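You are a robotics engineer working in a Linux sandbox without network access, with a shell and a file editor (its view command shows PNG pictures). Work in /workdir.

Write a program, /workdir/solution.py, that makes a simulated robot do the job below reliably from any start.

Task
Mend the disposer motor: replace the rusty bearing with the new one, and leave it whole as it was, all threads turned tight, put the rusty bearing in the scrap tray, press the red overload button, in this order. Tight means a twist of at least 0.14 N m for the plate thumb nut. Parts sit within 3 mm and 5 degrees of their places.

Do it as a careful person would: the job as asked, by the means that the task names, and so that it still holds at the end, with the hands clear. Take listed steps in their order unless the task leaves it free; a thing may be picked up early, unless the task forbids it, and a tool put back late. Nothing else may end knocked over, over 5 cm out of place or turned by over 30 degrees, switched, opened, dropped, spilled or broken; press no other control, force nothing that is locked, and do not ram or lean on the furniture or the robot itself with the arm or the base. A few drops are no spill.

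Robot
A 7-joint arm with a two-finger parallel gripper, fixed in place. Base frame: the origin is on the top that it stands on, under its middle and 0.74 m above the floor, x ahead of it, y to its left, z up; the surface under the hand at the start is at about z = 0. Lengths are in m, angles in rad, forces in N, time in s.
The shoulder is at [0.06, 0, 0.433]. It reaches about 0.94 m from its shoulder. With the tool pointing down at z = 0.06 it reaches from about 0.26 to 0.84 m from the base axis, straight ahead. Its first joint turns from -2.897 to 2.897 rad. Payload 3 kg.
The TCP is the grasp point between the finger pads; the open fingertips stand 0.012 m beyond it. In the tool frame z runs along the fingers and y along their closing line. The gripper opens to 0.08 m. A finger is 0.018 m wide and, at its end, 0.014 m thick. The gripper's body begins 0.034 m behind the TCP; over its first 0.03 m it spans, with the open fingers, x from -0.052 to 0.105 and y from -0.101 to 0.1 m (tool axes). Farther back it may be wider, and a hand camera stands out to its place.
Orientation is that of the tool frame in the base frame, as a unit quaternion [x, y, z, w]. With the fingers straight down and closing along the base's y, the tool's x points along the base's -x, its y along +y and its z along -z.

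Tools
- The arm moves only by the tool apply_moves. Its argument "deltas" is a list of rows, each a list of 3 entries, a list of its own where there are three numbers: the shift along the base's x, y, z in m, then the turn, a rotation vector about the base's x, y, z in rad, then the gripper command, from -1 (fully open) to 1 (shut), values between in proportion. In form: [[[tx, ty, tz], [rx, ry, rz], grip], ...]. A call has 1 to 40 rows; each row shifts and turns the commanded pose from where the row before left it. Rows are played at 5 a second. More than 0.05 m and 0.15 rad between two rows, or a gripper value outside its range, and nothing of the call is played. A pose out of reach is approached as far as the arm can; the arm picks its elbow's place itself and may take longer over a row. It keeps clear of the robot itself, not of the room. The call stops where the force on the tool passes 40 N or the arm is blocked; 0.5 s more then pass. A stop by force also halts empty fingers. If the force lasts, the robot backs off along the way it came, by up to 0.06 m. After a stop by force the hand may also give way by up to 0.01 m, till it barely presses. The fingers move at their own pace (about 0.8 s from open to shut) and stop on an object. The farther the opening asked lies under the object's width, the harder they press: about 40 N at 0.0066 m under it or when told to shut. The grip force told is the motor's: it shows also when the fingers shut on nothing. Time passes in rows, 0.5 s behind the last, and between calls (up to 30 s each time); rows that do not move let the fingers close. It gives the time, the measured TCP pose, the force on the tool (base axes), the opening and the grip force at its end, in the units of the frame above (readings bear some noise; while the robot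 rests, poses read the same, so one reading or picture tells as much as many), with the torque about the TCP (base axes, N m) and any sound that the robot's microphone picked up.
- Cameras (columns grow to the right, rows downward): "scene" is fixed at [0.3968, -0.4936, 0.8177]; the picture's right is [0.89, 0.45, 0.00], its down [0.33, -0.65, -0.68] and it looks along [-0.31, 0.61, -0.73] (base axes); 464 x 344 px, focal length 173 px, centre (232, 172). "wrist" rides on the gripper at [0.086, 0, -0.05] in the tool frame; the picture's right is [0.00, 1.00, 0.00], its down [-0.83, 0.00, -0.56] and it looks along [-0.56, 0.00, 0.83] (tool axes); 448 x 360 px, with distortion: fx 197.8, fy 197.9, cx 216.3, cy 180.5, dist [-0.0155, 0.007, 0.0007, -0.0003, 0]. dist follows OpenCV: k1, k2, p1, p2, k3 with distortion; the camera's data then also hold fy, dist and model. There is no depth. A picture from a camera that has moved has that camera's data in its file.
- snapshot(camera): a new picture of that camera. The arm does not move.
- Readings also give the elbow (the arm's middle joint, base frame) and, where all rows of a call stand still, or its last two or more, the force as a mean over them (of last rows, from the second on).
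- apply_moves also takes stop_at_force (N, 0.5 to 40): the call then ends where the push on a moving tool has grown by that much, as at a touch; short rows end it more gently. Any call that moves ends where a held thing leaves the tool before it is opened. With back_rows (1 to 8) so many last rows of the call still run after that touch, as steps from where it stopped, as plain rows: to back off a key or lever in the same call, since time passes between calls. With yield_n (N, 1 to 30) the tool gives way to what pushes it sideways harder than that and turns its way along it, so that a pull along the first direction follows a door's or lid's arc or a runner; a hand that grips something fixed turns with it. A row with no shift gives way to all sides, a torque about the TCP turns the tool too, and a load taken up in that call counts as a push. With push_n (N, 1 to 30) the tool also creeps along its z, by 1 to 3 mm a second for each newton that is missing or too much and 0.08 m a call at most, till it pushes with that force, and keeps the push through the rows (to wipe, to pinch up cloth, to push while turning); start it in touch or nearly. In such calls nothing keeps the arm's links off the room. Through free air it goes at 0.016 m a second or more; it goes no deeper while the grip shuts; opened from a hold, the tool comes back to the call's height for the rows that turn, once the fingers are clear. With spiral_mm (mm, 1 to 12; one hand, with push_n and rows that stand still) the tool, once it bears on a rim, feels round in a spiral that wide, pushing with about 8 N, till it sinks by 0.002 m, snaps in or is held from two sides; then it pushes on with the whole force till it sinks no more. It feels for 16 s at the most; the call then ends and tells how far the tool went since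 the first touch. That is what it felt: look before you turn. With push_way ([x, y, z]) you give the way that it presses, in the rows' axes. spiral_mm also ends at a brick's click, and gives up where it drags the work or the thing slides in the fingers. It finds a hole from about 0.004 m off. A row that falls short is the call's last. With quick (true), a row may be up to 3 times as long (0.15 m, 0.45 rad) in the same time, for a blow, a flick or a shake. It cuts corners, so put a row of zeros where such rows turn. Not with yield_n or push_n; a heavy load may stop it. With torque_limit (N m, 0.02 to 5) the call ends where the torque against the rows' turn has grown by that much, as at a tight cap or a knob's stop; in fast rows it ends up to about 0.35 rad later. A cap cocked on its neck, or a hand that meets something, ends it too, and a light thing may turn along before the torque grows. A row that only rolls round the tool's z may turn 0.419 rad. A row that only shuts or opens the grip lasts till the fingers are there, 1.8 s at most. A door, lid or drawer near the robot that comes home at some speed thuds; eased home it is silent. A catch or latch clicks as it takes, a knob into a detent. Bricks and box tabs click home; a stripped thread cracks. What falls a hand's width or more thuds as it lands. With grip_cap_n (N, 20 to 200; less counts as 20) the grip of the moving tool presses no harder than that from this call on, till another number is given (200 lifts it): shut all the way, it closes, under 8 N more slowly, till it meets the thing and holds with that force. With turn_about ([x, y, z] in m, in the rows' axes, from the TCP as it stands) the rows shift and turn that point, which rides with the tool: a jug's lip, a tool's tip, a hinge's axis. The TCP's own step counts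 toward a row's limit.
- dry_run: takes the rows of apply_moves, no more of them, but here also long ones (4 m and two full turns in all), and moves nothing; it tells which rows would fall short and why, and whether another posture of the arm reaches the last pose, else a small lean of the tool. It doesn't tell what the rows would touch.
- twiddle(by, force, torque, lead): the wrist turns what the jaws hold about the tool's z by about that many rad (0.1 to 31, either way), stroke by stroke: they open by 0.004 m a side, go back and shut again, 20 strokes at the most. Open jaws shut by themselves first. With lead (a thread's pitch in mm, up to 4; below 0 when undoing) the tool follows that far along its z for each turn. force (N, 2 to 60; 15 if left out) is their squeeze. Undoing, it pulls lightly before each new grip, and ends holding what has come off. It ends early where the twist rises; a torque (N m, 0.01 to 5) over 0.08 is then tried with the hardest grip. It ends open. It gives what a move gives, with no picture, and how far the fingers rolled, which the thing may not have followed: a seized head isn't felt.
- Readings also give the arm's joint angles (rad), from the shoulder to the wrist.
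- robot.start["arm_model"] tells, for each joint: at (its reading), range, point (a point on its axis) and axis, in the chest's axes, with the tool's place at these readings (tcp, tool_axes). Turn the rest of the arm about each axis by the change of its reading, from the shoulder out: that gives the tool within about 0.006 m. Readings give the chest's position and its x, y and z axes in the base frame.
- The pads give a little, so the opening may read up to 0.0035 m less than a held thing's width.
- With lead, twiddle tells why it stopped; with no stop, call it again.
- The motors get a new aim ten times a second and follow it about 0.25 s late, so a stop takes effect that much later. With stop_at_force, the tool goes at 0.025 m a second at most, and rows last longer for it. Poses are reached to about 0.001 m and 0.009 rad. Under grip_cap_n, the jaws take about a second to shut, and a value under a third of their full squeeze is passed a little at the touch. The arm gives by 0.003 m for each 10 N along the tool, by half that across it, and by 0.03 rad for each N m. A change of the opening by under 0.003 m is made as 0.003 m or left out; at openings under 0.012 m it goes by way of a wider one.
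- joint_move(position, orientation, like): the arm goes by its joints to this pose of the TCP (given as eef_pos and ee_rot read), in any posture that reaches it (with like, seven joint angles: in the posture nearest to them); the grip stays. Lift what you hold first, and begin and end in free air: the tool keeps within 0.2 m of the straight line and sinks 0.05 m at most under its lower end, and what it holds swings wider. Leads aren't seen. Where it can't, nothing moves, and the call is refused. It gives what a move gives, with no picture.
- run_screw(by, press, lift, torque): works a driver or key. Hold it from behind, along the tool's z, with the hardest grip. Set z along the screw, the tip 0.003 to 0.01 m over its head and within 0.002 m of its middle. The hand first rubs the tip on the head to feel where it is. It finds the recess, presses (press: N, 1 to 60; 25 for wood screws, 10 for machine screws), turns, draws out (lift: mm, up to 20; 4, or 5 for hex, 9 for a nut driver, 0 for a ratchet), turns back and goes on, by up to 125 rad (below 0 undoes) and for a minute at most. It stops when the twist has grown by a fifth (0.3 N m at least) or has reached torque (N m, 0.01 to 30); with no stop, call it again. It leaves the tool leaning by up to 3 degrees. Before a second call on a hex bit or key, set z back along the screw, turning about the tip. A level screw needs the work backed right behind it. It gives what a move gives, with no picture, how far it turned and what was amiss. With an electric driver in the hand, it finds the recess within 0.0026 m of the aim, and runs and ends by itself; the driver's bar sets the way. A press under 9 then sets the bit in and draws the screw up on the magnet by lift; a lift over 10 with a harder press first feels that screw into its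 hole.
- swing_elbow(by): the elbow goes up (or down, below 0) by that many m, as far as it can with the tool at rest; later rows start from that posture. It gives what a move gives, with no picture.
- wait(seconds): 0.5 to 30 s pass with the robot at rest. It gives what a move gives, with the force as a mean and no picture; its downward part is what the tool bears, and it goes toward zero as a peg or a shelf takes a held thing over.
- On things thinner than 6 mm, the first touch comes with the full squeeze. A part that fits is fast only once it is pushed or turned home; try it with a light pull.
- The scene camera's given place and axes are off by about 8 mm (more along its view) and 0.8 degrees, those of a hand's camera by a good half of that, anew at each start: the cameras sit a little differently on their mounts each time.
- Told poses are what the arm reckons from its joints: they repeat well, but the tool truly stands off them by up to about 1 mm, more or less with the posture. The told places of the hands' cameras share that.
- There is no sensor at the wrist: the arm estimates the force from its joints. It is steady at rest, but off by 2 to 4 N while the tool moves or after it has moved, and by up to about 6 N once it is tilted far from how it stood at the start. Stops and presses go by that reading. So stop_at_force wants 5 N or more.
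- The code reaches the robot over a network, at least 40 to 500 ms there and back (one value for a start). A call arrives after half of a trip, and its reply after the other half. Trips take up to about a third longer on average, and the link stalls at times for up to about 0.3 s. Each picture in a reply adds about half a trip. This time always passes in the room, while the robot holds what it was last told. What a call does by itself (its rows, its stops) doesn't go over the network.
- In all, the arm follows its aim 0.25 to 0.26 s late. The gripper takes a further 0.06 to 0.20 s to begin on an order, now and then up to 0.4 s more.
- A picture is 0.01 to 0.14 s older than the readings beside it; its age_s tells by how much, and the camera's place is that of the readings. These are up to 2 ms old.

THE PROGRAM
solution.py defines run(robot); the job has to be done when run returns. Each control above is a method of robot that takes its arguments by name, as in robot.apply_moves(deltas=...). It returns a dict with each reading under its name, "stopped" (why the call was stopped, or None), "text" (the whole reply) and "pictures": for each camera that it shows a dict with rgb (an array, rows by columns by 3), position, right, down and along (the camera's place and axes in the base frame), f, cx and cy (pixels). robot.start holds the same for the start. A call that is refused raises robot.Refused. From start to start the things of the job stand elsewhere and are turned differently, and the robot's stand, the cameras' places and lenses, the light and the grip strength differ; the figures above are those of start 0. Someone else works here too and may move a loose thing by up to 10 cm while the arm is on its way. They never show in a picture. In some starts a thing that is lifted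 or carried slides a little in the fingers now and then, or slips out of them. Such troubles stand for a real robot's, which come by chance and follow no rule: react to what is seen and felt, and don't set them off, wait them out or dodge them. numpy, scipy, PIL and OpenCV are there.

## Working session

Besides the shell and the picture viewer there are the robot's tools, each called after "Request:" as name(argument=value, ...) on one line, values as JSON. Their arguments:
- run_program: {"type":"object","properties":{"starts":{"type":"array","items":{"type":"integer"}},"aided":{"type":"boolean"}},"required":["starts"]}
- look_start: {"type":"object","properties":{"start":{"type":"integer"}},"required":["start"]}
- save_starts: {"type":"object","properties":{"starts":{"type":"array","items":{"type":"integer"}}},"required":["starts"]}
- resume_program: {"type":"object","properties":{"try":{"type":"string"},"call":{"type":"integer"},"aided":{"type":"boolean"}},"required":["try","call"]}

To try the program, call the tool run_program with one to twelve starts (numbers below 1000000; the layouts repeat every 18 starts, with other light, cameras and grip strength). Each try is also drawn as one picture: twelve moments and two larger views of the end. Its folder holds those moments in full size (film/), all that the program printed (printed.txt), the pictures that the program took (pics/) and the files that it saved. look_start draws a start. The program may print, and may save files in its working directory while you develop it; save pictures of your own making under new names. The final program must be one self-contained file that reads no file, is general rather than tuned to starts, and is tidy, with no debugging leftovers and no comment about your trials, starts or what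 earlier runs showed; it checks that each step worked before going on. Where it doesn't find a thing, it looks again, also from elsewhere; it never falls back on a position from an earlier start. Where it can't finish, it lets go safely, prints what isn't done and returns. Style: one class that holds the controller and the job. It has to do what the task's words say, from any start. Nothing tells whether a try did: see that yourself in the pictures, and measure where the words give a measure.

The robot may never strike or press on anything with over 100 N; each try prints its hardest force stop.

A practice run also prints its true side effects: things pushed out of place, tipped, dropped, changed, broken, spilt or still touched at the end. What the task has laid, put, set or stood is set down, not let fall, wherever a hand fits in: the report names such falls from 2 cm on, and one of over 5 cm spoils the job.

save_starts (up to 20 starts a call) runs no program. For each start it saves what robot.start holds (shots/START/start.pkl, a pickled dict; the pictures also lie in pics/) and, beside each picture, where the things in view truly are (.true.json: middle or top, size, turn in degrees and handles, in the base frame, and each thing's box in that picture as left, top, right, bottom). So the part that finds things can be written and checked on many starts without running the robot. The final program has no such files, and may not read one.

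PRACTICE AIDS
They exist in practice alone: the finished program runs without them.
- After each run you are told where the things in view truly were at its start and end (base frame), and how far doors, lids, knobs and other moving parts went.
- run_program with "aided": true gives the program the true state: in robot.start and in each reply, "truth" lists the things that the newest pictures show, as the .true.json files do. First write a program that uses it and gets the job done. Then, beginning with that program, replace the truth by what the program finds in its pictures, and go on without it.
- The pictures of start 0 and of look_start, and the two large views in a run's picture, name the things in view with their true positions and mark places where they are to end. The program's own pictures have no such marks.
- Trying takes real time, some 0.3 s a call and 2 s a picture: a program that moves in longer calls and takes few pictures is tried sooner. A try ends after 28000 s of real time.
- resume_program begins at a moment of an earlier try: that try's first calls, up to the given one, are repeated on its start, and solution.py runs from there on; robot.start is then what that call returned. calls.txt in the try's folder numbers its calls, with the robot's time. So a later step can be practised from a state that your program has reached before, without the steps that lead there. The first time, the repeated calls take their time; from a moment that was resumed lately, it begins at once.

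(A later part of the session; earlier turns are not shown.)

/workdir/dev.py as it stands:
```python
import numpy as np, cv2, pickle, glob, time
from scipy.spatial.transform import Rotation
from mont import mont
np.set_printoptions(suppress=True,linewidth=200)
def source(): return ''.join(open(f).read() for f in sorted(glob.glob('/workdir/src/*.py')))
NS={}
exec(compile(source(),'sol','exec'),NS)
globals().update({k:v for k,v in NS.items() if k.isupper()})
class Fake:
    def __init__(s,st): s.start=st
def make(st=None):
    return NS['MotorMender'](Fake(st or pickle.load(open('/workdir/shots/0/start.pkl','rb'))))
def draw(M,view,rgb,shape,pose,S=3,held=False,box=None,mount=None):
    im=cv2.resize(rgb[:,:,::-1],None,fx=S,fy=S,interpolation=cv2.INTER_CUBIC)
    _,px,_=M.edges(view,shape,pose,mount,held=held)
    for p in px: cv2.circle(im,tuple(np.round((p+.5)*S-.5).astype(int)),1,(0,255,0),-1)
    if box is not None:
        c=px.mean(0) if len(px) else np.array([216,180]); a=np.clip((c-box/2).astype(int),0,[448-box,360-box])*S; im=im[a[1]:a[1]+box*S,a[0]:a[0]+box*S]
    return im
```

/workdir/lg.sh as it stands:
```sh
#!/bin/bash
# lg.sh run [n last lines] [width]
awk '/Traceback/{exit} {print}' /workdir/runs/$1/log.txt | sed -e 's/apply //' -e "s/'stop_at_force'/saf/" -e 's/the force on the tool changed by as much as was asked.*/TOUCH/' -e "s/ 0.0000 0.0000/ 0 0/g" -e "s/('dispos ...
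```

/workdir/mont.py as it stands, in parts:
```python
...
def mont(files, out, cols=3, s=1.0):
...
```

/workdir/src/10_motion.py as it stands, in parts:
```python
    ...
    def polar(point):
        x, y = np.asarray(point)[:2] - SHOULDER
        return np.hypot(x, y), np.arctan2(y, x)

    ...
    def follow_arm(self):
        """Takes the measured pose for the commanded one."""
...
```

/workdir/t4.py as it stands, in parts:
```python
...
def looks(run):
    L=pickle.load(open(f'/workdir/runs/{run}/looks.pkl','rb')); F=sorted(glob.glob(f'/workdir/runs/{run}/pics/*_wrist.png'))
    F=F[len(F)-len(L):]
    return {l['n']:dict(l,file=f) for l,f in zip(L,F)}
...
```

Request:
run_program(starts=[2,3,5,10,11,13,14,16], aided=true)

```text
start 2: the program ran to its end; ended at 604 s after 138 calls; force stops 0; side effects: none; picture: runs/012_start2/film.png
truly, at the start (base frame, m): jammed disposer motor middle [0.272, 0.494, 0.083], turned 55.0 degrees; new bearing middle [0.057, 0.248, 0.01], turned 36.0 degrees; motor end plate middle [0.272, 0.494, 0.16], turned 55.0 degrees; plate thumb nut middle [0.232, 0.438, 0.16], turned 55.0 degrees; plate thumb nut middle [0.312, 0.55, 0.16], turned 55.0 degrees; jam scrap top [0.371, 0.698, 0.004], turned 66.0 degrees
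truly, at the end (base frame, m): jammed disposer motor middle [0.272, 0.494, 0.083], turned 55.0 degrees; new bearing middle [0.057, 0.248, 0.01], turned 36.0 degrees; bronze collar middle [0.465, 0.591, 0.006], turned -49.0 degrees; motor end plate middle [0.504, 0.479, 0.01], turned 69.0 degrees; plate thumb nut middle [0.384, 0.317, 0.006], turned -42.0 degrees; rusty bearing middle [0.329, 0.276, 0.006], turned -52.0 degrees; jam scrap top [0.371, 0.698, 0.004], turned 66.0 degrees; spare bearing tray middle [0.057, 0.248, 0.006], turned 36.0 degrees
truly, parts that move: red overload button slides from 0 (shut) to 4 (open) mm: -0 at the start, -0 to -0 on the way, -0 at the end
Stopped because the hand finds no way down to the place. Not done: fit the new bearing; fit the collar; fit the plate; fit the nut; fit the nut; put the rusty bearing in the scrap tray; press the overload button

start 3: the program ran to its end; ended at 1109 s after 307 calls; force stops 0; side effects: none; picture: runs/012_start3/film.png
truly, at the start (base frame, m): jammed disposer motor middle [0.48, 0.222, 0.083], turned -4.0 degrees; new bearing middle [0.219, 0.144, 0.01], turned 2.0 degrees; motor end plate middle [0.48, 0.222, 0.16], turned -4.0 degrees; plate thumb nut middle [0.411, 0.226, 0.16], turned -4.0 degrees; plate thumb nut middle [0.549, 0.217, 0.16], turned -4.0 degrees; jam scrap top [0.713, 0.228, 0.004], turned -20.0 degrees; red overload button middle [0.507, 0.168, 0.153], slid to -0.0 (shut 0.0, open 0.004)
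truly, at the end (base frame, m): jammed disposer motor middle [0.479, 0.221, 0.083], turned -4.0 degrees; motor end plate middle [0.48, 0.222, 0.16], turned -4.0 degrees; plate thumb nut middle [0.411, 0.226, 0.16], turned -39.0 degrees; plate thumb nut middle [0.548, 0.216, 0.16], turned -39.0 degrees; rusty bearing middle [0.706, 0.23, 0.01], turned -80.0 degrees; jam scrap top [0.713, 0.228, 0.004], turned -20.0 degrees; red overload button middle [0.506, 0.167, 0.153], slid to -0.0 (shut 0.0, open 0.004); scrap tray middle [0.713, 0.228, 0.011], turned -20.0 degrees; spare bearing tray middle [0.219, 0.144, 0.006], turned 2.0 degrees; disposer motor leaflet middle [0.735, 0.458, 0.133], turned -6.0 degrees
truly, parts that move: red overload button slides from 0 (shut) to 4 (open) mm: -0 at the start, -0 to 3.3 on the way, -0 at the end
The motor is mended, the rusty bearing is scrapped and the button is pressed.

start 5: the program ran to its end; ended at 1213 s after 352 calls; force stops 0; side effects: none; picture: runs/012_start5/film.png
truly, at the start (base frame, m): jammed disposer motor middle [0.251, 0.47, 0.083], turned 54.0 degrees; new bearing middle [0.061, 0.25, 0.01], turned 56.0 degrees; motor end plate middle [0.251, 0.47, 0.16], turned 54.0 degrees; plate thumb nut middle [0.211, 0.414, 0.16], turned 54.0 degrees; plate thumb nut middle [0.292, 0.526, 0.16], turned 54.0 degrees; jam scrap top [0.419, 0.623, 0.004], turned 36.0 degrees; red overload button middle [0.311, 0.464, 0.153], slid to -0.0 (shut 0.0, open 0.004)
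truly, at the end (base frame, m): jammed disposer motor middle [0.251, 0.47, 0.083], turned 54.0 degrees; motor end plate middle [0.251, 0.47, 0.16], turned 53.0 degrees; plate thumb nut middle [0.21, 0.414, 0.16], turned 13.0 degrees; plate thumb nut middle [0.292, 0.525, 0.16], turned 18.0 degrees; rusty bearing middle [0.412, 0.325, 0.006], turned -57.0 degrees; jam scrap top [0.419, 0.623, 0.004], turned 36.0 degrees; red overload button middle [0.311, 0.463, 0.153], slid to -0.0 (shut 0.0, open 0.004); scrap tray middle [0.419, 0.623, 0.011], turned 36.0 degrees
truly, parts that move: red overload button slides from 0 (shut) to 4 (open) mm: -0 at the start, -0 to -0 on the way, -0 at the end
Stopped because the scrap tray was not found. Not done: put the rusty bearing in the scrap tray; press the overload button

start 10: the program ran to its end; ended at 567 s after 125 calls; force stops 0; side effects: none; picture: runs/012_start10/film.png
truly, at the start (base frame, m): jammed disposer motor middle [0.399, 0.15, 0.083], turned -6.0 degrees; new bearing middle [0.204, 0.156, 0.01], turned -4.0 degrees; motor end plate middle [0.399, 0.15, 0.16], turned -6.0 degrees; plate thumb nut middle [0.33, 0.157, 0.16], turned -6.0 degrees; plate thumb nut middle [0.467, 0.143, 0.16], turned -6.0 degrees; jam scrap top [0.629, 0.212, 0.004], turned -47.0 degrees; red overload button middle [0.423, 0.095, 0.153], slid to -0.0 (shut 0.0, open 0.004)
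truly, at the end (base frame, m): jammed disposer motor middle [0.399, 0.15, 0.083], turned -6.0 degrees; new bearing middle [0.204, 0.156, 0.01], turned -4.0 degrees; bronze collar middle [0.407, -0.066, 0.006], turned -108.0 degrees; motor end plate middle [0.583, 0.038, 0.01], turned 29.0 degrees; plate thumb nut middle [0.481, -0.049, 0.006], turned -90.0 degrees; plate thumb nut middle [0.545, -0.089, 0.006], turned -84.0 degrees; rusty bearing middle [0.614, -0.084, 0.006], turned -103.0 degrees; jam scrap top [0.629, 0.212, 0.004], turned -47.0 degrees; scrap tray middle [0.629, 0.212, 0.011], turned -47.0 degrees
truly, parts that move: red overload button slides from 0 (shut) to 4 (open) mm: -0 at the start, -0 to -0 on the way, -0 at the end
Stopped because the hand finds no way down to the place. Not done: fit the new bearing; fit the collar; fit the plate; fit the nut; fit the nut; put the rusty bearing in the scrap tray; press the overload button

start 11: the program ran to its end; ended at 1137 s after 305 calls; force stops 0; side effects: none; picture: runs/012_start11/film.png
truly, at the start (base frame, m): jammed disposer motor middle [0.276, 0.47, 0.083], turned 65.0 degrees; new bearing middle [-0.009, 0.279, 0.01], turned 51.0 degrees; motor end plate middle [0.276, 0.47, 0.16], turned 65.0 degrees; plate thumb nut middle [0.246, 0.408, 0.16], turned 65.0 degrees; plate thumb nut middle [0.306, 0.532, 0.16], turned 65.0 degrees; jam scrap top [0.432, 0.621, 0.004], turned 45.0 degrees
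truly, at the end (base frame, m): jammed disposer motor middle [0.276, 0.47, 0.083], turned 64.0 degrees; motor end plate middle [0.275, 0.47, 0.16], turned 65.0 degrees; plate thumb nut middle [0.246, 0.408, 0.16], turned 34.0 degrees; plate thumb nut middle [0.305, 0.532, 0.16], turned 30.0 degrees; rusty bearing middle [0.452, 0.349, 0.006], turned -63.0 degrees; jam scrap top [0.432, 0.621, 0.004], turned 45.0 degrees; red overload button middle [0.335, 0.474, 0.153], slid to -0.0 (shut 0.0, open 0.004); scrap tray middle [0.432, 0.621, 0.011], turned 45.0 degrees
truly, parts that move: red overload button slides from 0 (shut) to 4 (open) mm: -0 at the start, -0 to -0 on the way, -0 at the end
Stopped because the scrap tray was not found. Not done: put the rusty bearing in the scrap tray; press the overload button

start 13: the program ran to its end; ended at 637 s after 166 calls; force stops 0; side effects: jam bearing is still touched; picture: runs/012_start13/film.png
truly, at the start (base frame, m): jammed disposer motor middle [0.407, 0.145, 0.083], turned 2.0 degrees; new bearing middle [0.198, 0.175, 0.01], turned 3.0 degrees; motor end plate middle [0.407, 0.145, 0.16], turned 2.0 degrees; plate thumb nut middle [0.338, 0.143, 0.16], turned 2.0 degrees; plate thumb nut middle [0.476, 0.148, 0.16], turned 2.0 degrees; jam scrap top [0.65, 0.169, 0.004], turned 8.0 degrees; red overload button middle [0.438, 0.095, 0.153], slid to -0.0 (shut 0.0, open 0.004); grinding chamber leaflet middle [0.465, 0.579, 0.813], turned 0.0 degrees
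truly, at the end (base frame, m): jammed disposer motor middle [0.406, 0.146, 0.083], turned 2.0 degrees; new bearing middle [0.254, 0.247, 0.203], turned 3.0 degrees; motor end plate middle [0.59, 0.009, 0.01], turned 23.0 degrees; plate thumb nut middle [0.473, -0.057, 0.006], turned -90.0 degrees; plate thumb nut middle [0.395, -0.064, 0.006], turned -74.0 degrees; jam scrap top [0.648, 0.175, 0.004], turned 8.0 degrees; spare bearing tray middle [0.198, 0.175, 0.006], turned 3.0 degrees; blue work t-shirt middle [0.252, 0.477, 0.04], its own corners (two of the hem, then the upper outer ends) [[0.242, 0.36, 0.002], [0.233, 0.488, 0.002], [0.356, 0.376, 0.002], [0.181, 0.404, 0.001]], the middle of its top edge [0.276, 0.61, 0.005], 13% lying open
truly, parts that move: red overload button slides from 0 (shut) to 4 (open) mm: -0 at the start, -0 to -0 on the way, -0 at the end
Stopped because the hand finds no way down to the place. Not done: fit the new bearing; fit the collar; fit the plate; fit the nut; fit the nut; put the rusty bearing in the scrap tray; press the overload button

start 14: the program ran to its end; ended at 863 s after 429 calls; force stops 0; side effects: none; picture: runs/012_start14/film.png
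truly, at the start (base frame, m): jammed disposer motor middle [0.516, 0.197, 0.083], turned 19.0 degrees; new bearing middle [0.191, 0.181, 0.01], turned 28.0 degrees; motor end plate middle [0.516, 0.197, 0.16], turned 19.0 degrees; plate thumb nut middle [0.451, 0.174, 0.16], turned 19.0 degrees; plate thumb nut middle [0.582, 0.22, 0.16], turned 19.0 degrees; jam scrap top [0.774, 0.2, 0.004], turned -38.0 degrees; red overload button middle [0.562, 0.158, 0.153], slid to -0.0 (shut 0.0, open 0.004)
truly, at the end (base frame, m): jammed disposer motor middle [0.516, 0.197, 0.083], turned 19.0 degrees; new bearing middle [0.516, 0.197, 0.132], turned 117.0 degrees; bronze collar middle [0.658, 0.176, 0.006], turned -87.0 degrees; motor end plate middle [0.565, -0.012, 0.01], turned 17.0 degrees; plate thumb nut middle [0.678, 0.052, 0.006], turned -69.0 degrees; plate thumb nut middle [0.438, -0.004, 0.006], turned -70.0 degrees; rusty bearing middle [0.693, -0.018, 0.006], turned -97.0 degrees; jam scrap top [0.774, 0.2, 0.004], turned -38.0 degrees; red overload button middle [0.562, 0.158, 0.153], slid to -0.0 (shut 0.0, open 0.004); scrap tray middle [0.774, 0.2, 0.011], turned -38.0 degrees; disposer motor leaflet middle [0.742, 0.468, 0.133], turned 1.0 degrees
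truly, parts that move: red overload button slides from 0 (shut) to 4 (open) mm: -0 at the start, -0 to -0 on the way, -0 at the end
Stopped because the collar could not be taken up. Not done: fit the collar; fit the plate; fit the nut; fit the nut; put the rusty bearing in the scrap tray; press the overload button

start 16: the program ran to its end; ended at 1313 s after 332 calls; force stops 1, the hardest at 40 N; side effects: none; picture: runs/012_start16/film.png
truly, at the start (base frame, m): jammed disposer motor middle [0.173, 0.391, 0.083], turned 48.0 degrees; new bearing middle [-0.028, 0.307, 0.01], turned 62.0 degrees; motor end plate middle [0.173, 0.391, 0.16], turned 48.0 degrees; plate thumb nut middle [0.127, 0.34, 0.16], turned 48.0 degrees; plate thumb nut middle [0.219, 0.442, 0.16], turned 48.0 degrees; jam scrap top [0.326, 0.572, 0.004], turned 31.0 degrees; red overload button middle [0.232, 0.378, 0.153], slid to -0.0 (shut 0.0, open 0.004)
truly, at the end (base frame, m): jammed disposer motor middle [0.174, 0.38, 0.083], turned 52.0 degrees; motor end plate middle [0.174, 0.381, 0.16], turned 52.0 degrees; plate thumb nut middle [0.131, 0.326, 0.16], turned 90.0 degrees; plate thumb nut middle [0.216, 0.434, 0.16], turned -59.0 degrees; rusty bearing middle [0.323, 0.572, 0.01], turned -41.0 degrees; jam scrap top [0.324, 0.573, 0.004], turned 31.0 degrees; red overload button middle [0.233, 0.372, 0.153], slid to -0.0 (shut 0.0, open 0.004); scrap tray middle [0.324, 0.573, 0.011], turned 31.0 degrees; spare bearing tray middle [-0.028, 0.307, 0.006], turned 62.0 degrees
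truly, parts that move: red overload button slides from 0 (shut) to 4 (open) mm: -0 at the start, -0 to 3.1 on the way, -0 at the end
The motor is mended, the rusty bearing is scrapped and the button is pressed.
```

```bash
cd /workdir; grep -n "40\b.*N\|passed\|blocked" runs/012_start16/log.txt | cut -c1-420 | head; n=$(grep -n "passed\|blocked\|40 N" runs/012_start16/log.txt | head -1 | cut -d: -f1); ./lg.sh 012_start16 10000 330 | sed -n "$((n-12)),$((n+14))p"; echo; ./lg.sh 012_start3 24 260
```

```text
53: #29 twidd t=132 n=0 {'by': -31, 'force': 15, 'lead': -1.0} p=[0.1312 0.3278 0.1720] f=[-0.1, -1.1, 1.9] tz=-0.11 gap=0.0207 stops so far: 1, the hardest at 40 N stopped: the force on the tool passed its limit at 40 N (the readings are from after the stop); the commanded pose is now the measured one fingers rolled: -4.084 strokes: 3
55:#30 apply t=134 n=3  p=[0.1308 0.3281 0.2147] f=[0.1, -0.4, -0.7] tz=-0.27 gap=0.0207 stops so far: 1, the hardest at 40 N
57: #31 apply t=135 n=3  p=[0.1308 0.3282 0.2146] f=[0.1, -0.3, -0.7] tz=-0.28 gap=0.0376 mean force: [0.12, -0.33, -0.67] stops so far: 1, the hardest at 40 N
58: #32 apply t=138 n=10  p=[0.1264 0.3394 0.2144] f=[-0.7, -0.2, 0.6] tz=-0.15 gap=0.0376 stops so far: 1, the hardest at 40 N
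62: #34 apply t=140 n=2  p=[0.1311 0.3271 0.2140] f=[-0.6, 0.6, -1.0] tz=-0.19 gap=0.0376 stops so far: 1, the hardest at 40 N
65: #36 apply t=141 n=2  p=[0.1306 0.3272 0.1875] f=[0.7, 0.3, -0.2] tz=0.03 gap=0.0376 stops so far: 1, the hardest at 40 N
66: #37 apply t=143 n=6 {'stop_at_force': 8} p=[0.1308 0.3266 0.1678] f=[-0.5, -0.6, 1.1] tz=0.06 gap=0.0376 stops so far: 1, the hardest at 40 N
67: #38 apply t=144 n=2  p=[0.1308 0.3276 0.1676] f=[-0.7, -0.5, 0.8] tz=0.05 gap=0.0376 stops so far: 1, the hardest at 40 N
68: #39 apply t=145 n=2  p=[0.1304 0.3269 0.1685] f=[0.9, 1.0, -0.1] tz=0.00 gap=0.0376 stops so far: 1, the hardest at 40 N
69: #40 apply t=146 n=2  p=[0.1316 0.3268 0.1683] f=[0.9, 1.3, 0.3] tz=-0.01 gap=0.0376 stops so far: 1, the hardest at 40 N
 sightings view10 ((0.509,[-0.0289 0.3043 0.0040 0 0 0.0000]))
 < free_spot [0.3970 0.4299]
> take_off near stud
 #21 t=32 n=3  p=[0.2163 0.3779 0.2499] f=[-0.6, 0.5, -0.5] tz=0.03 gap=0.0374 mean force: [-0.64, 0.47, -0.43]
 #22 t=35 n=15  p=[0.1280 0.3380 0.2151] f=[-1.8, -0.2, -0.4] tz=0.05 gap=0.0374
 #23 snap (mot, [0.173, 0.391, 0.083]) ('new bearing', [-0.028, 0.307, 0.01]) (pl, [0.173, 0.391, 0.16]) (nut, [0.127, 0.34, 0.16]) (nut, [0.219, 0.442, 0.16])   ('e bearing tray', [-0.028, 0.307, 0.006]) ('scrap tray', [0.326, 0.572, 0.011])
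 fit (view23) d= [-0.1, 0.8, -0.3, -2.8, 0.0, 0.0] 0.68
 #24 t=37 n=2  p=[0.1275 0.3393 0.1881] f=[-0.8, 0.5, 1.0] tz=0.16 gap=0.0374
 #25 t=38 n=2  p=[0.1268 0.3393 0.1880] f=[0.7, -1.0, 0.1] tz=0.04 gap=0.0374
 #26 t=40 n=6 {saf: 8} p=[0.1269 0.3390 0.1683] f=[0.5, -0.7, 0.3] tz=0.12 gap=0.0374
 #27 t=41 n=2  p=[0.1268 0.3398 0.1682] f=[0.2, 0.4, -0.3] tz=0.00 gap=0.0374
 #28 twidd t=105 n=0 {'by': -31, 'force': 15, 'lead': -1.0} p=[0.1310 0.3286 0.1701] f=[-1.0, 1.4, 0.3] tz=0.03 gap=0.0337 mean force: [-1.01, 1.37, 0.32] fingers rolled: -15.708 strokes: 6
 #29 twidd t=132 n=0 {'by': -31, 'force': 15, 'lead': -1.0} p=[0.1312 0.3278 0.1720] f=[-0.1, -1.1, 1.9] tz=-0.11 gap=0.0207 stops so far: 1, the hardest at 40 N stopped: the force on the tool passed its limit at 40 N (the readings are from after the stop); the commanded pose is now the measured one fingers rolled: -4.084 stroke
 !! take_off RuntimeError('a thumb nut did not come off')
#30 t=134 n=3  p=[0.1308 0.3281 0.2147] f=[0.1, -0.4, -0.7] tz=-0.27 gap=0.0207 stops so far: 1, the hardest at 40 N
> take_off near stud
 #31 t=135 n=3  p=[0.1308 0.3282 0.2146] f=[0.1, -0.3, -0.7] tz=-0.28 gap=0.0376 mean force: [0.12, -0.33, -0.67] stops so far: 1, the hardest at 40 N
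 #32 t=138 n=10  p=[0.1264 0.3394 0.2144] f=[-0.7, -0.2, 0.6] tz=-0.15 gap=0.0376 stops so far: 1, the hardest at 40 N
 #33 snap (mot, [0.174, 0.382, 0.083]) ('new bearing', [-0.028, 0.307, 0.01]) (pl, [0.174, 0.382, 0.16]) (nut, [0.131, 0.327, 0.163]) (nut, [0.217, 0.436, 0.16])   ('e bearing tray', [-0.028, 0.307, 0.006]) ('scrap tray', [0.326, 0.572, 0.011])
 fit (view33) d= [-0.5, 0.9, 0.1, -0.8, 0.0, 0.0] 0.11
 sightings view33 ((0.6315,[0.1735 0.3813 -0.0006 0.9048 0 0]))
 #34 t=140 n=2  p=[0.1311 0.3271 0.2140] f=[-0.6, 0.6, -1.0] tz=-0.19 gap=0.0376 stops so far: 1, the hardest at 40 N
 #35 snap (mot, [0.174, 0.382, 0.083]) ('new bearing', [-0.028, 0.307, 0.01]) (pl, [0.174, 0.382, 0.16]) (nut, [0.131, 0.327, 0.163]) (nut, [0.217, 0.436, 0.16])   ('e bearing tray', [-0.028, 0.307, 0.006]) ('scrap tray', [0.326, 0.572, 0.011])
 fit (view35) d= [0.0, -0.0, -0.4, 0.1, 0.0, 0.0] 0.63
 #36 t=141 n=2  p=[0.1306 0.3272 0.1875] f=[0.7, 0.3, -0.2] tz=0.03 gap=0.0376 stops so far: 1, the hardest at 40 N
 #37 t=143 n=6 {saf: 8} p=[0.1308 0.3266 0.1678] f=[-0.5, -0.6, 1.1] tz=0.06 gap=0.0376 stops so far: 1, the hardest at 40 N
 #38 t=144 n=2  p=[0.1308 0.3276 0.1676] f=[-0.7, -0.5, 0.8] tz=0.05 gap=0.0376 stops so far: 1, the hardest at 40 N

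 > set_down [0.7062 0.2301 0.0040]
  #292 dry every row is in reach
  #293 t=1086 n=8  p=[0.7063 0.2306 0.2155] f=[0.0, 0.4, -2.1] tz=0.06 gap=0.034
  #294 t=1089 n=9  p=[0.7060 0.2305 0.0572] f=[0.3, -0.1, -2.0] tz=0.15 gap=0.034
  < go_down [0.7064 0.2304 0.0177 0.7000 -0.0000]
  #295 snap (mot, [0.479, 0.222, 0.083]) ('new bearing', [0.479, 0.222, 0.132]) (pl, [0.48, 0.222, 0.16]) ('rusty bearing', [0.706, 0.23, 0.049])  ('scrap tray', [0.713, 0.228, 0.011])
  fit (view295) d= [0.8, 0.4, 0.1, 0.0, 1.1, -0.4] 0.72
  < check_hold True [-0.5 -0.3 13.6] [-0.     0.002]
  #296 t=1090 n=2  p=[0.7053 0.2300 0.0429] f=[-0.6, -0.1, -1.3] tz=0.04 gap=0.034
  #297 t=1092 n=10 {saf: 7} p=[0.7054 0.2305 0.0181] f=[-1.3, 0.3, -0.2] tz=0.01 gap=0.034 stopped in row 9: TOUCH
  #298 t=1094 n=3  p=[0.7054 0.2305 0.0181] f=[-1.4, 0.3, -0.5] tz=0.02 gap=0.0511 mean force: [-1.4, 0.31, -0.46]
  #299 t=1096 n=8  p=[0.7063 0.2302 0.2148] f=[0.7, -1.4, -1.4] tz=0.13 gap=0.0511 mean force: [0.27, -1.45, -1.11]
 < set_down True
> press_button
 #300 t=1098 n=7  p=[0.4799 0.2219 0.2151] f=[-0.5, -0.8, -0.8] tz=0.02 gap=0.0511
 #301 snap (mot, [0.479, 0.222, 0.083]) ('new bearing', [0.479, 0.222, 0.132]) (pl, [0.48, 0.222, 0.16]) (nut, [0.411, 0.227, 0.16]) (nut, [0.548, 0.217, 0.16])   ('scrap tray', [0.713, 0.228, 0.011]) ('e bearing tray', [0.219, 0.144, 0.006])
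 fit (view301) d= [0.1, -0.2, 0.1, 2.2, 0.0, 0.0] 0.66
 #302 t=1100 n=4  p=[0.4800 0.2218 0.2150] f=[-0.4, -0.8, -0.8] tz=0.03 gap=0.0 mean force: [-0.47, -0.76, -0.82]
 #303 t=1102 n=3  p=[0.5064 0.1684 0.1827] f=[-0.7, -0.8, -1.0] tz=-0.06 gap=0.0
 #304 t=1104 n=7 {saf: 14} p=[0.5067 0.1688 0.1680] f=[-1.8, 0.0, 1.9] tz=-0.01 gap=0.0 heard: click stopped in row 7: TOUCH
 #305 t=1105 n=3  p=[0.5068 0.1681 0.2134] f=[0.4, -0.4, -1.4] tz=-0.03 gap=0.0
#306 t=1107 n=3  p=[0.5068 0.1682 0.2134] f=[0.4, -0.5, -1.5] tz=-0.03 gap=0.08 mean force: [0.39, -0.43, -1.45]
#307 t=1109 n=4  p=[0.5065 0.1688 0.3288] f=[0.1, -0.3, -1.7] tz=0.01 gap=0.08
mount [-0.0001 -0.0012 0.0129 -0.0034 0.0062 0.0003]
```

```bash
cd /workdir && for s in 2 10; do ./lg.sh 012_start$s 10000 260 | grep -A14 -m1 "put_on bearing"; done; ./lg.sh 012_start13 10000 200 | grep -A40 -m1 "put_on bearing" | grep -v snap;  ./lg.sh 012_start5 10000 200 | grep -A30 -m1 "> scrap" | tail -14
```

```text
> put_on bearing new bearing
 > pick new bearing
  #124 t=582 n=3  p=[0.3286 0.2792 0.2146] f=[0.9, -0.4, 0.6] tz=-0.17 gap=0.051 mean force: [1.01, -0.37, 0.54]
  #125 dry every row is in reach
  #126 t=584 n=5  p=[0.1840 0.2898 0.2151] f=[1.8, -0.3, 0.8] tz=-0.12 gap=0.051
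  #127 t=587 n=6  p=[0.1772 0.2739 0.0827] f=[1.6, -0.8, 1.9] tz=-0.11 gap=0.051
  < go_down [0.1774 0.2741 0.0178 1.6000 0.0000]
  #128 snap (mot, [0.272, 0.494, 0.083]) ('new bearing', [0.057, 0.248, 0.01]) ('bronze collar', [0.465, 0.591, 0.006]) (pl, [0.504, 0.479, 0.01]) (nut, [0.438, 0.365, 0.006]) (nut, [0.384, 0.317, 0.006]) ('rusty bearing', [0.329, 0.276, 0.006])  ('e bearing t
  sightings view128 ()
  #129 t=590 n=6  p=[0.1841 0.2899 0.2147] f=[-0.2, -0.6, 1.5] tz=-0.15 gap=0.051
  > search {name:new bearing,pose:[0.1774 0.2741 0.0040 0 0 0.0000]}
   #130 t=592 n=7  p=[0.1954 0.3153 0.2700] f=[-1.8, -0.2, 3.0] tz=-0.09 gap=0.051
   #131 snap (mot, [0.272, 0.494, 0.083]) ('new bearing', [0.057, 0.248, 0.01]) (pl, [0.504, 0.479, 0.01]) (nut, [0.438, 0.365, 0.006]) (nut, [0.384, 0.317, 0.006]) ('rusty bearing', [0.329, 0.276, 0.006])  ('e bearing tray', [0.057, 0.248, 0.006])
   sightings view131 ((0.7926,[0.0554 0.2470 0.0002 0 0 0.0000]))
  #132 t=594 n=3  p=[0.1952 0.3154 0.2699] f=[-1.8, -0.2, 3.0] tz=-0.08 gap=0.051 mean force: [-1.78, -0.18, 3.0]
> put_on bearing new bearing
 > pick new bearing
  #119 t=558 n=3  p=[0.6138 -0.0827 0.2144] f=[0.5, 1.7, 1.4] tz=-0.05 gap=0.051 mean force: [0.65, 1.65, 1.46]
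  !! go_down RuntimeError('the hand finds no way down to the place')
  !! pick RuntimeError('the hand finds no way down to the place')
 !! put_on RuntimeError('the hand finds no way down to the place')
> put_on bearing new bearing
 > pick new bearing
  #120 t=559 n=3  p=[0.6138 -0.0828 0.2144] f=[0.8, 1.5, 1.6] tz=-0.04 gap=0.051 mean force: [0.64, 1.65, 1.48]
  !! go_down RuntimeError('the hand finds no way down to the place')
  !! pick RuntimeError('the hand finds no way down to the place')
 !! put_on RuntimeError('the hand finds no way down to the place')
> put_on bearing new bearing
 > pick new bearing
  #121 t=561 n=3  p=[0.6138 -0.0827 0.2144] f=[0.7, 1.8, 1.4] tz=-0.04 gap=0.051 mean force: [0.64, 1.65, 1.49]
> put_on bearing new bearing
 > pick new bearing
  #118 t=584 n=3  p=[0.6785 0.0812 0.2147] f=[-0.3, 1.1, 0.1] tz=0.07 gap=0.051 mean force: [-0.35, 1.06, 0.09]
  #119 dry every row is in reach
  #120 t=590 n=23  p=[0.2533 0.2485 0.2148] f=[2.1, -0.3, -2.5] tz=-0.05 gap=0.051
  #121 t=593 n=7  p=[0.2201 0.1847 0.0803] f=[0.4, 0.1, -0.9] tz=-0.02 gap=0.051
  < go_down [0.1973 0.1750 0.0204 3.5000 -0.4000]
  sightings view122 ((0.8293,[0.1976 0.1753 0.0038 0 0 0.0000]))
  > close_on {name:new bearing,pose:[0.1976 0.1753 0.0038 0 0 0.0000]} view122 3.5 -0.4
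   fit (view122) d= [0.0, 0.0, -0.2, 0.0, 0.0, 0.0] 0.81
   #123 t=595 n=3  p=[0.2005 0.1781 0.0503] f=[0.3, 1.7, -0.8] tz=0.12 gap=0.051 out of reach, approached as far as the arm can: row 2 (row 2: joint 3, 7 at its end (1 is at the shoulder); short by 0.
   !! close_on RuntimeError('the arm was stopped on its way: out of reach')
  !! pick RuntimeError('the arm was stopped on its way: out of reach')
 !! put_on RuntimeError('the arm was stopped on its way: out of reach')
#124 t=598 n=9  p=[0.2542 0.2477 0.2151] f=[0.3, -0.5, -1.7] tz=0.06 gap=0.051
> put_on bearing new bearing
 > pick new bearing
  #125 t=600 n=3  p=[0.2542 0.2476 0.2151] f=[0.3, -0.4, -1.6] tz=0.06 gap=0.051 mean force: [0.27, -0.42, -1.67]
  #126 dry every row is in reach
  #127 t=605 n=21  p=[0.2546 0.2478 0.2150] f=[1.3, -1.5, -1.6] tz=-0.16 gap=0.051
  #128 t=608 n=7  p=[0.2213 0.2117 0.0703] f=[1.5, -3.4, -2.4] tz=-0.18 gap=0.051
  < go_down [0.1984 0.1764 0.0205 1.0000 0.7000]
  sightings view129 ((0.9492,[0.1977 0.1747 0.0054 0 0 0.0000]))
  > close_on {name:new bearing,pose:[0.1977 0.1747 0.0054 0 0 0.0000]} view129 1 0.7
   fit (view129) d= [-0.0, -0.0, 0.8, 0.0, 0.0, 0.0] 0.99
   #130 t=610 n=3  p=[0.1990 0.1758 0.0466] f=[1.6, -2.0, -2.4] tz=-0.13 gap=0.051
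   fit (view129,view131) d= [0.0, -0.2, -0.4, 0.0, 0.0, 0.0] 0.94
   #132 t=612 n=2  p=[0.1983 0.1755 0.0407] f=[1.3, -1.1, -1.2] tz=-0.19 gap=0.051
   #133 t=614 n=7 {saf: 8} p=[0.1989 0.1755 0.0212] f=[2.2, -0.8, -1.3] tz=-0.07 gap=0.051
   #134 t=616 n=2  p=[0.1989 0.1755 0.0213] f=[2.1, -0.7, -1.3] tz=-0.06 gap=0.051
   #135 t=617 n=2  p=[0.1978 0.1762 0.0212] f=[2.5, -0.8, -1.7] tz=-0.08 gap=0.051
   #136 t=618 n=2  p=[0.1981 0.1747 0.0211] f=[2.3, -1.7, -1.9] tz=-0.02 gap=0.051
   #137 t=620 n=4  p=[0.1981 0.1750 0.0212] f=[2.4, -1.5, -1.7] tz=-0.03 gap=0.0339 mean force: [2.35, -1.51, -1.67]
   fit (view138) d= [0.2, -0.2, 0.2, 0.0, 0.5, -0.3] 0.88
   < check_hold True [-10.2  -0.2  13.1] [ 0.647 -0.   ]
  #139 t=625 n=13  p=[0.2540 0.2471 0.2150] f=[1.1, -0.5, -2.2] tz=0.09 gap=0.0339
 < free_spot [0.7024 -0.0470]
   #328 t=1179 n=4  p=[0.0509 0.3988 0.0140] f=[0.1, 1.1, -0.2] tz=0.01 gap=0.0338 mean force: [0.18, 1.22, -0.09]
   #329 snap (mot, [0.251, 0.47, 0.083]) ('new bearing', [0.252, 0.47, 0.132]) (pl, [0.251, 0.47, 0.16]) (nut, [0.21, 0.414, 0.16]) (nut, [0.292, 0.525, 0.16]) ('rusty bearing', [0.051, 0.399, 0.006])
   fit (view329) d= [-0.0, 0.0, 0.0, 0.0, 1.1, 0.7] 0.70
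   < check_hold True [-0.2  0.1 14. ] [ 0.005 -0.005]
  #330 t=1182 n=12  p=[0.0510 0.3982 0.2148] f=[-0.1, 0.8, 0.4] tz=0.13 gap=0.0338 mean force: [-0.11, 0.58, 0.41]
 #331 t=1186 n=16  p=[0.3645 0.5395 0.3303] f=[1.2, -1.0, -0.9] tz=-0.38 gap=0.0338
 #332 snap (mot, [0.251, 0.47, 0.083]) ('new bearing', [0.252, 0.47, 0.132]) (pl, [0.251, 0.47, 0.16]) (nut, [0.21, 0.414, 0.16]) (nut, [0.292, 0.525, 0.16]) ('rusty bearing', [0.362, 0.536, 0.323])  
 #333 t=1188 n=5  p=[0.2938 0.5737 0.3301] f=[-0.3, -0.5, -0.2] tz=-0.08 gap=0.0338
 #334 snap (mot, [0.251, 0.47, 0.083]) ('new bearing', [0.252, 0.47, 0.132]) (pl, [0.251, 0.47, 0.16]) (nut, [0.21, 0.414, 0.16]) (nut, [0.292, 0.525, 0.16]) ('rusty bearing', [0.292, 0.569, 0.323])  
 !! scrap RuntimeError('the scrap tray was not found')
> scrap
 #335 t=1190 n=2  p=[0.2940 0.5736 0.3301] f=[-0.3, -0.5, -0.3] tz=-0.08 gap=0.0338 mean force: [-0.3, -0.52, -0.24]
 #336 snap (mot, [0.251, 0.47, 0.083]) ('new bearing', [0.252, 0.47, 0.132]) (pl, [0.251, 0.47, 0.16]) (nut, [0.21, 0.414, 0.16]) (nut, [0.292, 0.525, 0.16]) ('rusty bearing', [0.292, 0.569, 0.323])  
 !! scrap RuntimeError('the scrap tray was not found')
```

```bash
cd /workdir && cat > t5.py <<'EOF'
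from t4 import *
for run in sys.argv[1:]:
    L=looks(run); print(run)
    for n,l in list(L.items())[::2]:
        M=make(); M.state=l['state']; M.follow_arm(); r,a=M.polar(M.aim)
        print(n,'r%.3f az%.2f z%.3f yaw%.2f lean%.2f'%(r,a,M.aim[2],M.aim[3],M.aim[4]),np.round(l['state']['joint angles'],2))
EOF
python3 t5.py 012_start13; python3 t5.py 012_start16 | head -14; python3 -c "
import pickle;s=pickle.load(open('/workdir/shots/0/start.pkl','rb'))
print(s['arm_model'])"; grep "#123" runs/012_start13/log.txt
```

```text
012_start13
3 r0.380 az0.39 z0.370 yaw0.39 lean0.57 [ 0.6  -0.07 -0.21  2.28 -0.01  1.5   0.01]
7 r0.260 az0.39 z0.370 yaw0.39 lean0.57 [ 0.6  -0.45 -0.2   2.65 -0.06  1.51  0.07]
11 r0.375 az0.27 z0.230 yaw0.09 lean0.00 [ 0.37 -0.08 -0.11  2.81 -0.02  0.42  0.19]
15 r0.383 az0.51 z0.230 yaw2.29 lean0.00 [ 0.56 -0.06 -0.05  2.78 -0.01  0.42 -1.77]
20 r0.312 az0.47 z0.215 yaw1.61 lean0.00 [ 0.46 -0.19  0.02  3.    0.01  0.33 -1.14]
41 r0.441 az0.34 z0.215 yaw1.61 lean0.00 [-0.24  0.14  0.56  2.6  -0.18  0.43 -1.14]
62 r0.376 az0.40 z0.214 yaw0.03 lean0.00 [-1.04 -0.71  1.64  2.7   1.16  0.79 -0.43]
81 r0.375 az0.40 z0.215 yaw2.13 lean0.00 [-1.03 -0.26  1.56  2.77  0.64  0.45 -2.18]
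100 r0.376 az0.40 z0.215 yaw2.13 lean0.01 [-1.03 -0.26  1.56  2.77  0.61  0.44 -2.16]
122 r0.244 az0.86 z0.080 yaw3.50 lean-0.40 [-1.51 -0.51  2.55  2.76  1.13  0.59 -3.59]
131 r0.224 az0.90 z0.047 yaw1.00 lean0.70 [-1.46 -0.72  2.62  2.61  0.67  0.74 -0.53]
012_start16
3 r0.369 az0.80 z0.400 yaw0.80 lean-0.00 [ 0.9  -0.52 -0.1   2.67 -0.06  1.    0.04]
8 r0.591 az1.28 z0.370 yaw1.28 lean0.57 [ 1.2   0.58  0.11  1.36 -0.05  1.78  0.03]
12 r0.409 az1.39 z0.250 yaw-0.12 lean0.00 [ 0.98 -0.07  0.42  2.7   0.06  0.51  1.47]
16 r0.406 az1.28 z0.214 yaw2.08 lean0.00 [ 0.91  0.04  0.36  2.71 -0.05  0.39 -0.76]
20 r0.409 az1.18 z0.250 yaw4.28 lean-0.00 [ 0.86 -0.06  0.32  2.7   0.04  0.51 -3.14]
33 r0.346 az1.38 z0.214 yaw2.41 lean0.00 [-0.88  0.16  2.16  2.88 -0.37  0.37 -0.77]
49 r0.435 az0.77 z0.054 yaw1.20 lean-0.00 [-1.72 -0.73  2.7   2.36  1.24  0.3  -1.35]
73 r0.493 az0.70 z0.054 yaw1.10 lean0.00 [-1.62 -0.9   2.48  2.18  1.26  0.53 -1.25]
92 r0.547 az0.90 z0.059 yaw1.30 lean0.00 [-1.56 -0.9   2.55  2.04  1.04  0.54 -1.08]
108 r0.374 az0.72 z0.053 yaw1.00 lean-0.00 [-1.65 -0.71  2.66  2.48  1.54  0.3  -1.43]
125 r0.555 az0.70 z0.054 yaw1.10 lean-0.01 [-1.6  -1.04  2.37  1.99  1.24  0.68 -1.17]
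140 r0.319 az1.85 z0.045 yaw4.70 lean0.25 [ 1.48  0.61  0.22  2.53 -2.58  0.29 -0.48]
150 r0.668 az0.95 z0.055 yaw1.29 lean0.25 [ 1.3   1.14 -0.44  1.34  0.4   1.   -0.51]
{'at': [0.69743, -0.34715, 0.04259, 2.28533, 0.01536, 1.20428, 0.73409], 'range': [[-2.86234, 2.86234], [-1.72788, 1.72788], [-2.86234, 2.86234], [0.10472, 3.03687], [-2.86234, 2.86234], [-0.57596, 3.12414], [-3.64774, 2.07694]], 'point': [[0.06, 0.0, 0.0], [0.06, 0.0, 0.0], [-0.0224, -0.0691, 0.2972], [0.0347, -0.0166, 0.3252], [0.3225, 0.2436, 0.2643], [0.3225, 0.2436, 0.2643], [0.3879, 0.3024, 0.1572]], 'axis': [[0.0, 0.0, 1.0], [-0.6423, 0.7665, 0.0], [-0.2608, -0.2186, 0.9403], [-0.6723, 0.7401, -0.0145], [0.6943, 0.6237, -0.3593], [-0.6683, 0.7439, -0.0001], [-0.0007, -0.0008, -1.0]], 'slides': [False, False, False, False, False, False, False], 'tcp': [0.3878, 0.3023, 0.0572], 'tool_axes': [[-1.0, 0.0022, 0.0007], [0.0022, 1.0, -0.0008], [-0.0007, -0.0008, -1.0]]}
   #123 apply t=595 n=3  p=[0.2005 0.1781 0.0503] f=[0.3, 1.7, -0.8] tz=0.12 gap=0.051 out of reach, approached as far as the arm can: row 2 (row 2: joint 3, 7 at its end (1 is at the shoulder); short by 0.006 m and 0.0 rad)
```

```bash
cd /workdir && python3 - <<'EOF'
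from t4 import *
fs=[]
for run,idx in (('012_start2',[0,1,2]),('012_start5',[0,1,2])):
    L=list(looks(run).values()); fs+=[L[i]['file'] for i in idx]
L=looks('012_start5'); fs+=[L[332]['file'],L[334]['file']]
L=looks('012_start14'); fs+=[list(L.values())[-1]['file']]
mont(fs,'v/a.png',3,1.1)
EOF
./lg.sh 012_start14 10000 200 | grep -B3 -A22 -m1 "> pick collar" | grep -v snap; grep -c thud runs/012_start*/log.txt
```

```text
  fit (view174) d= [-0.0, -0.2, -0.4, 0.0, 0.0, 0.0] 0.72
 < seated True
> put_on collar collar
 > pick collar
  #175 t=607 n=3  p=[0.5162 0.1973 0.2145] f=[-0.5, 1.1, 0.4] tz=0.00 gap=0.0418 mean force: [-0.49, 1.03, 0.4]
  #176 dry every row is in reach
  #177 t=610 n=15  p=[0.7170 0.1174 0.2147] f=[0.1, 1.5, 0.0] tz=0.07 gap=0.0418
  #178 t=612 n=6  p=[0.7164 0.1176 0.0781] f=[0.2, 2.5, 0.4] tz=0.09 gap=0.0418
  < go_down [0.7163 0.1176 0.0140 0.6000 0.0000]
  sightings view179 ((0.8437,[0.7170 0.1177 -0.0014 0 0 0.0000]))
  > close_on {name:collar,pose:[0.7170 0.1177 -0.0014 0 0 0.0000]} view179 0.6 0
   fit (view179) d= [-0.4, -0.2, -0.7, 0.0, 0.0, 0.0] 0.79
   #180 t=614 n=3  p=[0.7170 0.1170 0.0382] f=[0.8, 0.9, 0.4] tz=0.10 gap=0.0418
   fit (view179,view181) d= [0.4, 0.2, -0.7, 0.0, 0.0, 0.0] 0.42
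   #182 t=615 n=2  p=[0.7179 0.1173 0.0318] f=[0.4, 1.1, 0.6] tz=0.09 gap=0.0418
   #183 t=616 n=7 {saf: 8} p=[0.7179 0.1177 0.0126] f=[0.5, 1.9, 0.4] tz=-0.02 gap=0.0418
   #184 t=618 n=2  p=[0.7169 0.1170 0.0126] f=[0.7, 2.0, 0.2] tz=-0.04 gap=0.0418
   #185 t=618 n=2  p=[0.7166 0.1179 0.0127] f=[0.7, 2.3, 0.0] tz=-0.06 gap=0.0418
   #186 t=619 n=2  p=[0.7174 0.1180 0.0127] f=[0.1, 2.3, -0.3] tz=-0.03 gap=0.0418
   #187 t=621 n=4  p=[0.7173 0.1181 0.0125] f=[0.2, 2.4, -0.3] tz=-0.03 gap=0.0 mean force: [0.15, 2.33, -0.27]
   #188 t=623 n=3  p=[0.7173 0.1181 0.0125] f=[0.1, 2.4, -0.2] tz=-0.04 gap=0.0421 mean force: [0.13, 2.36, -0.24]
  #189 t=625 n=9  p=[0.7161 0.1176 0.2146] f=[-0.5, 1.3, -0.3] tz=0.18 gap=0.0421 mean force: [-0.86, 1.24, 0.13]
  #190 t=626 n=3  p=[0.7162 0.1175 0.2147] f=[-0.5, 1.2, -0.4] tz=0.17 gap=0.0421 mean force: [-0.48, 1.26, -0.36]
  #191 dry every row is in reach
runs/012_start10/log.txt:0
runs/012_start11/log.txt:0
runs/012_start13/log.txt:0
runs/012_start14/log.txt:0
runs/012_start16/log.txt:0
runs/012_start2/log.txt:0
runs/012_start3/log.txt:0
runs/012_start5/log.txt:0
```

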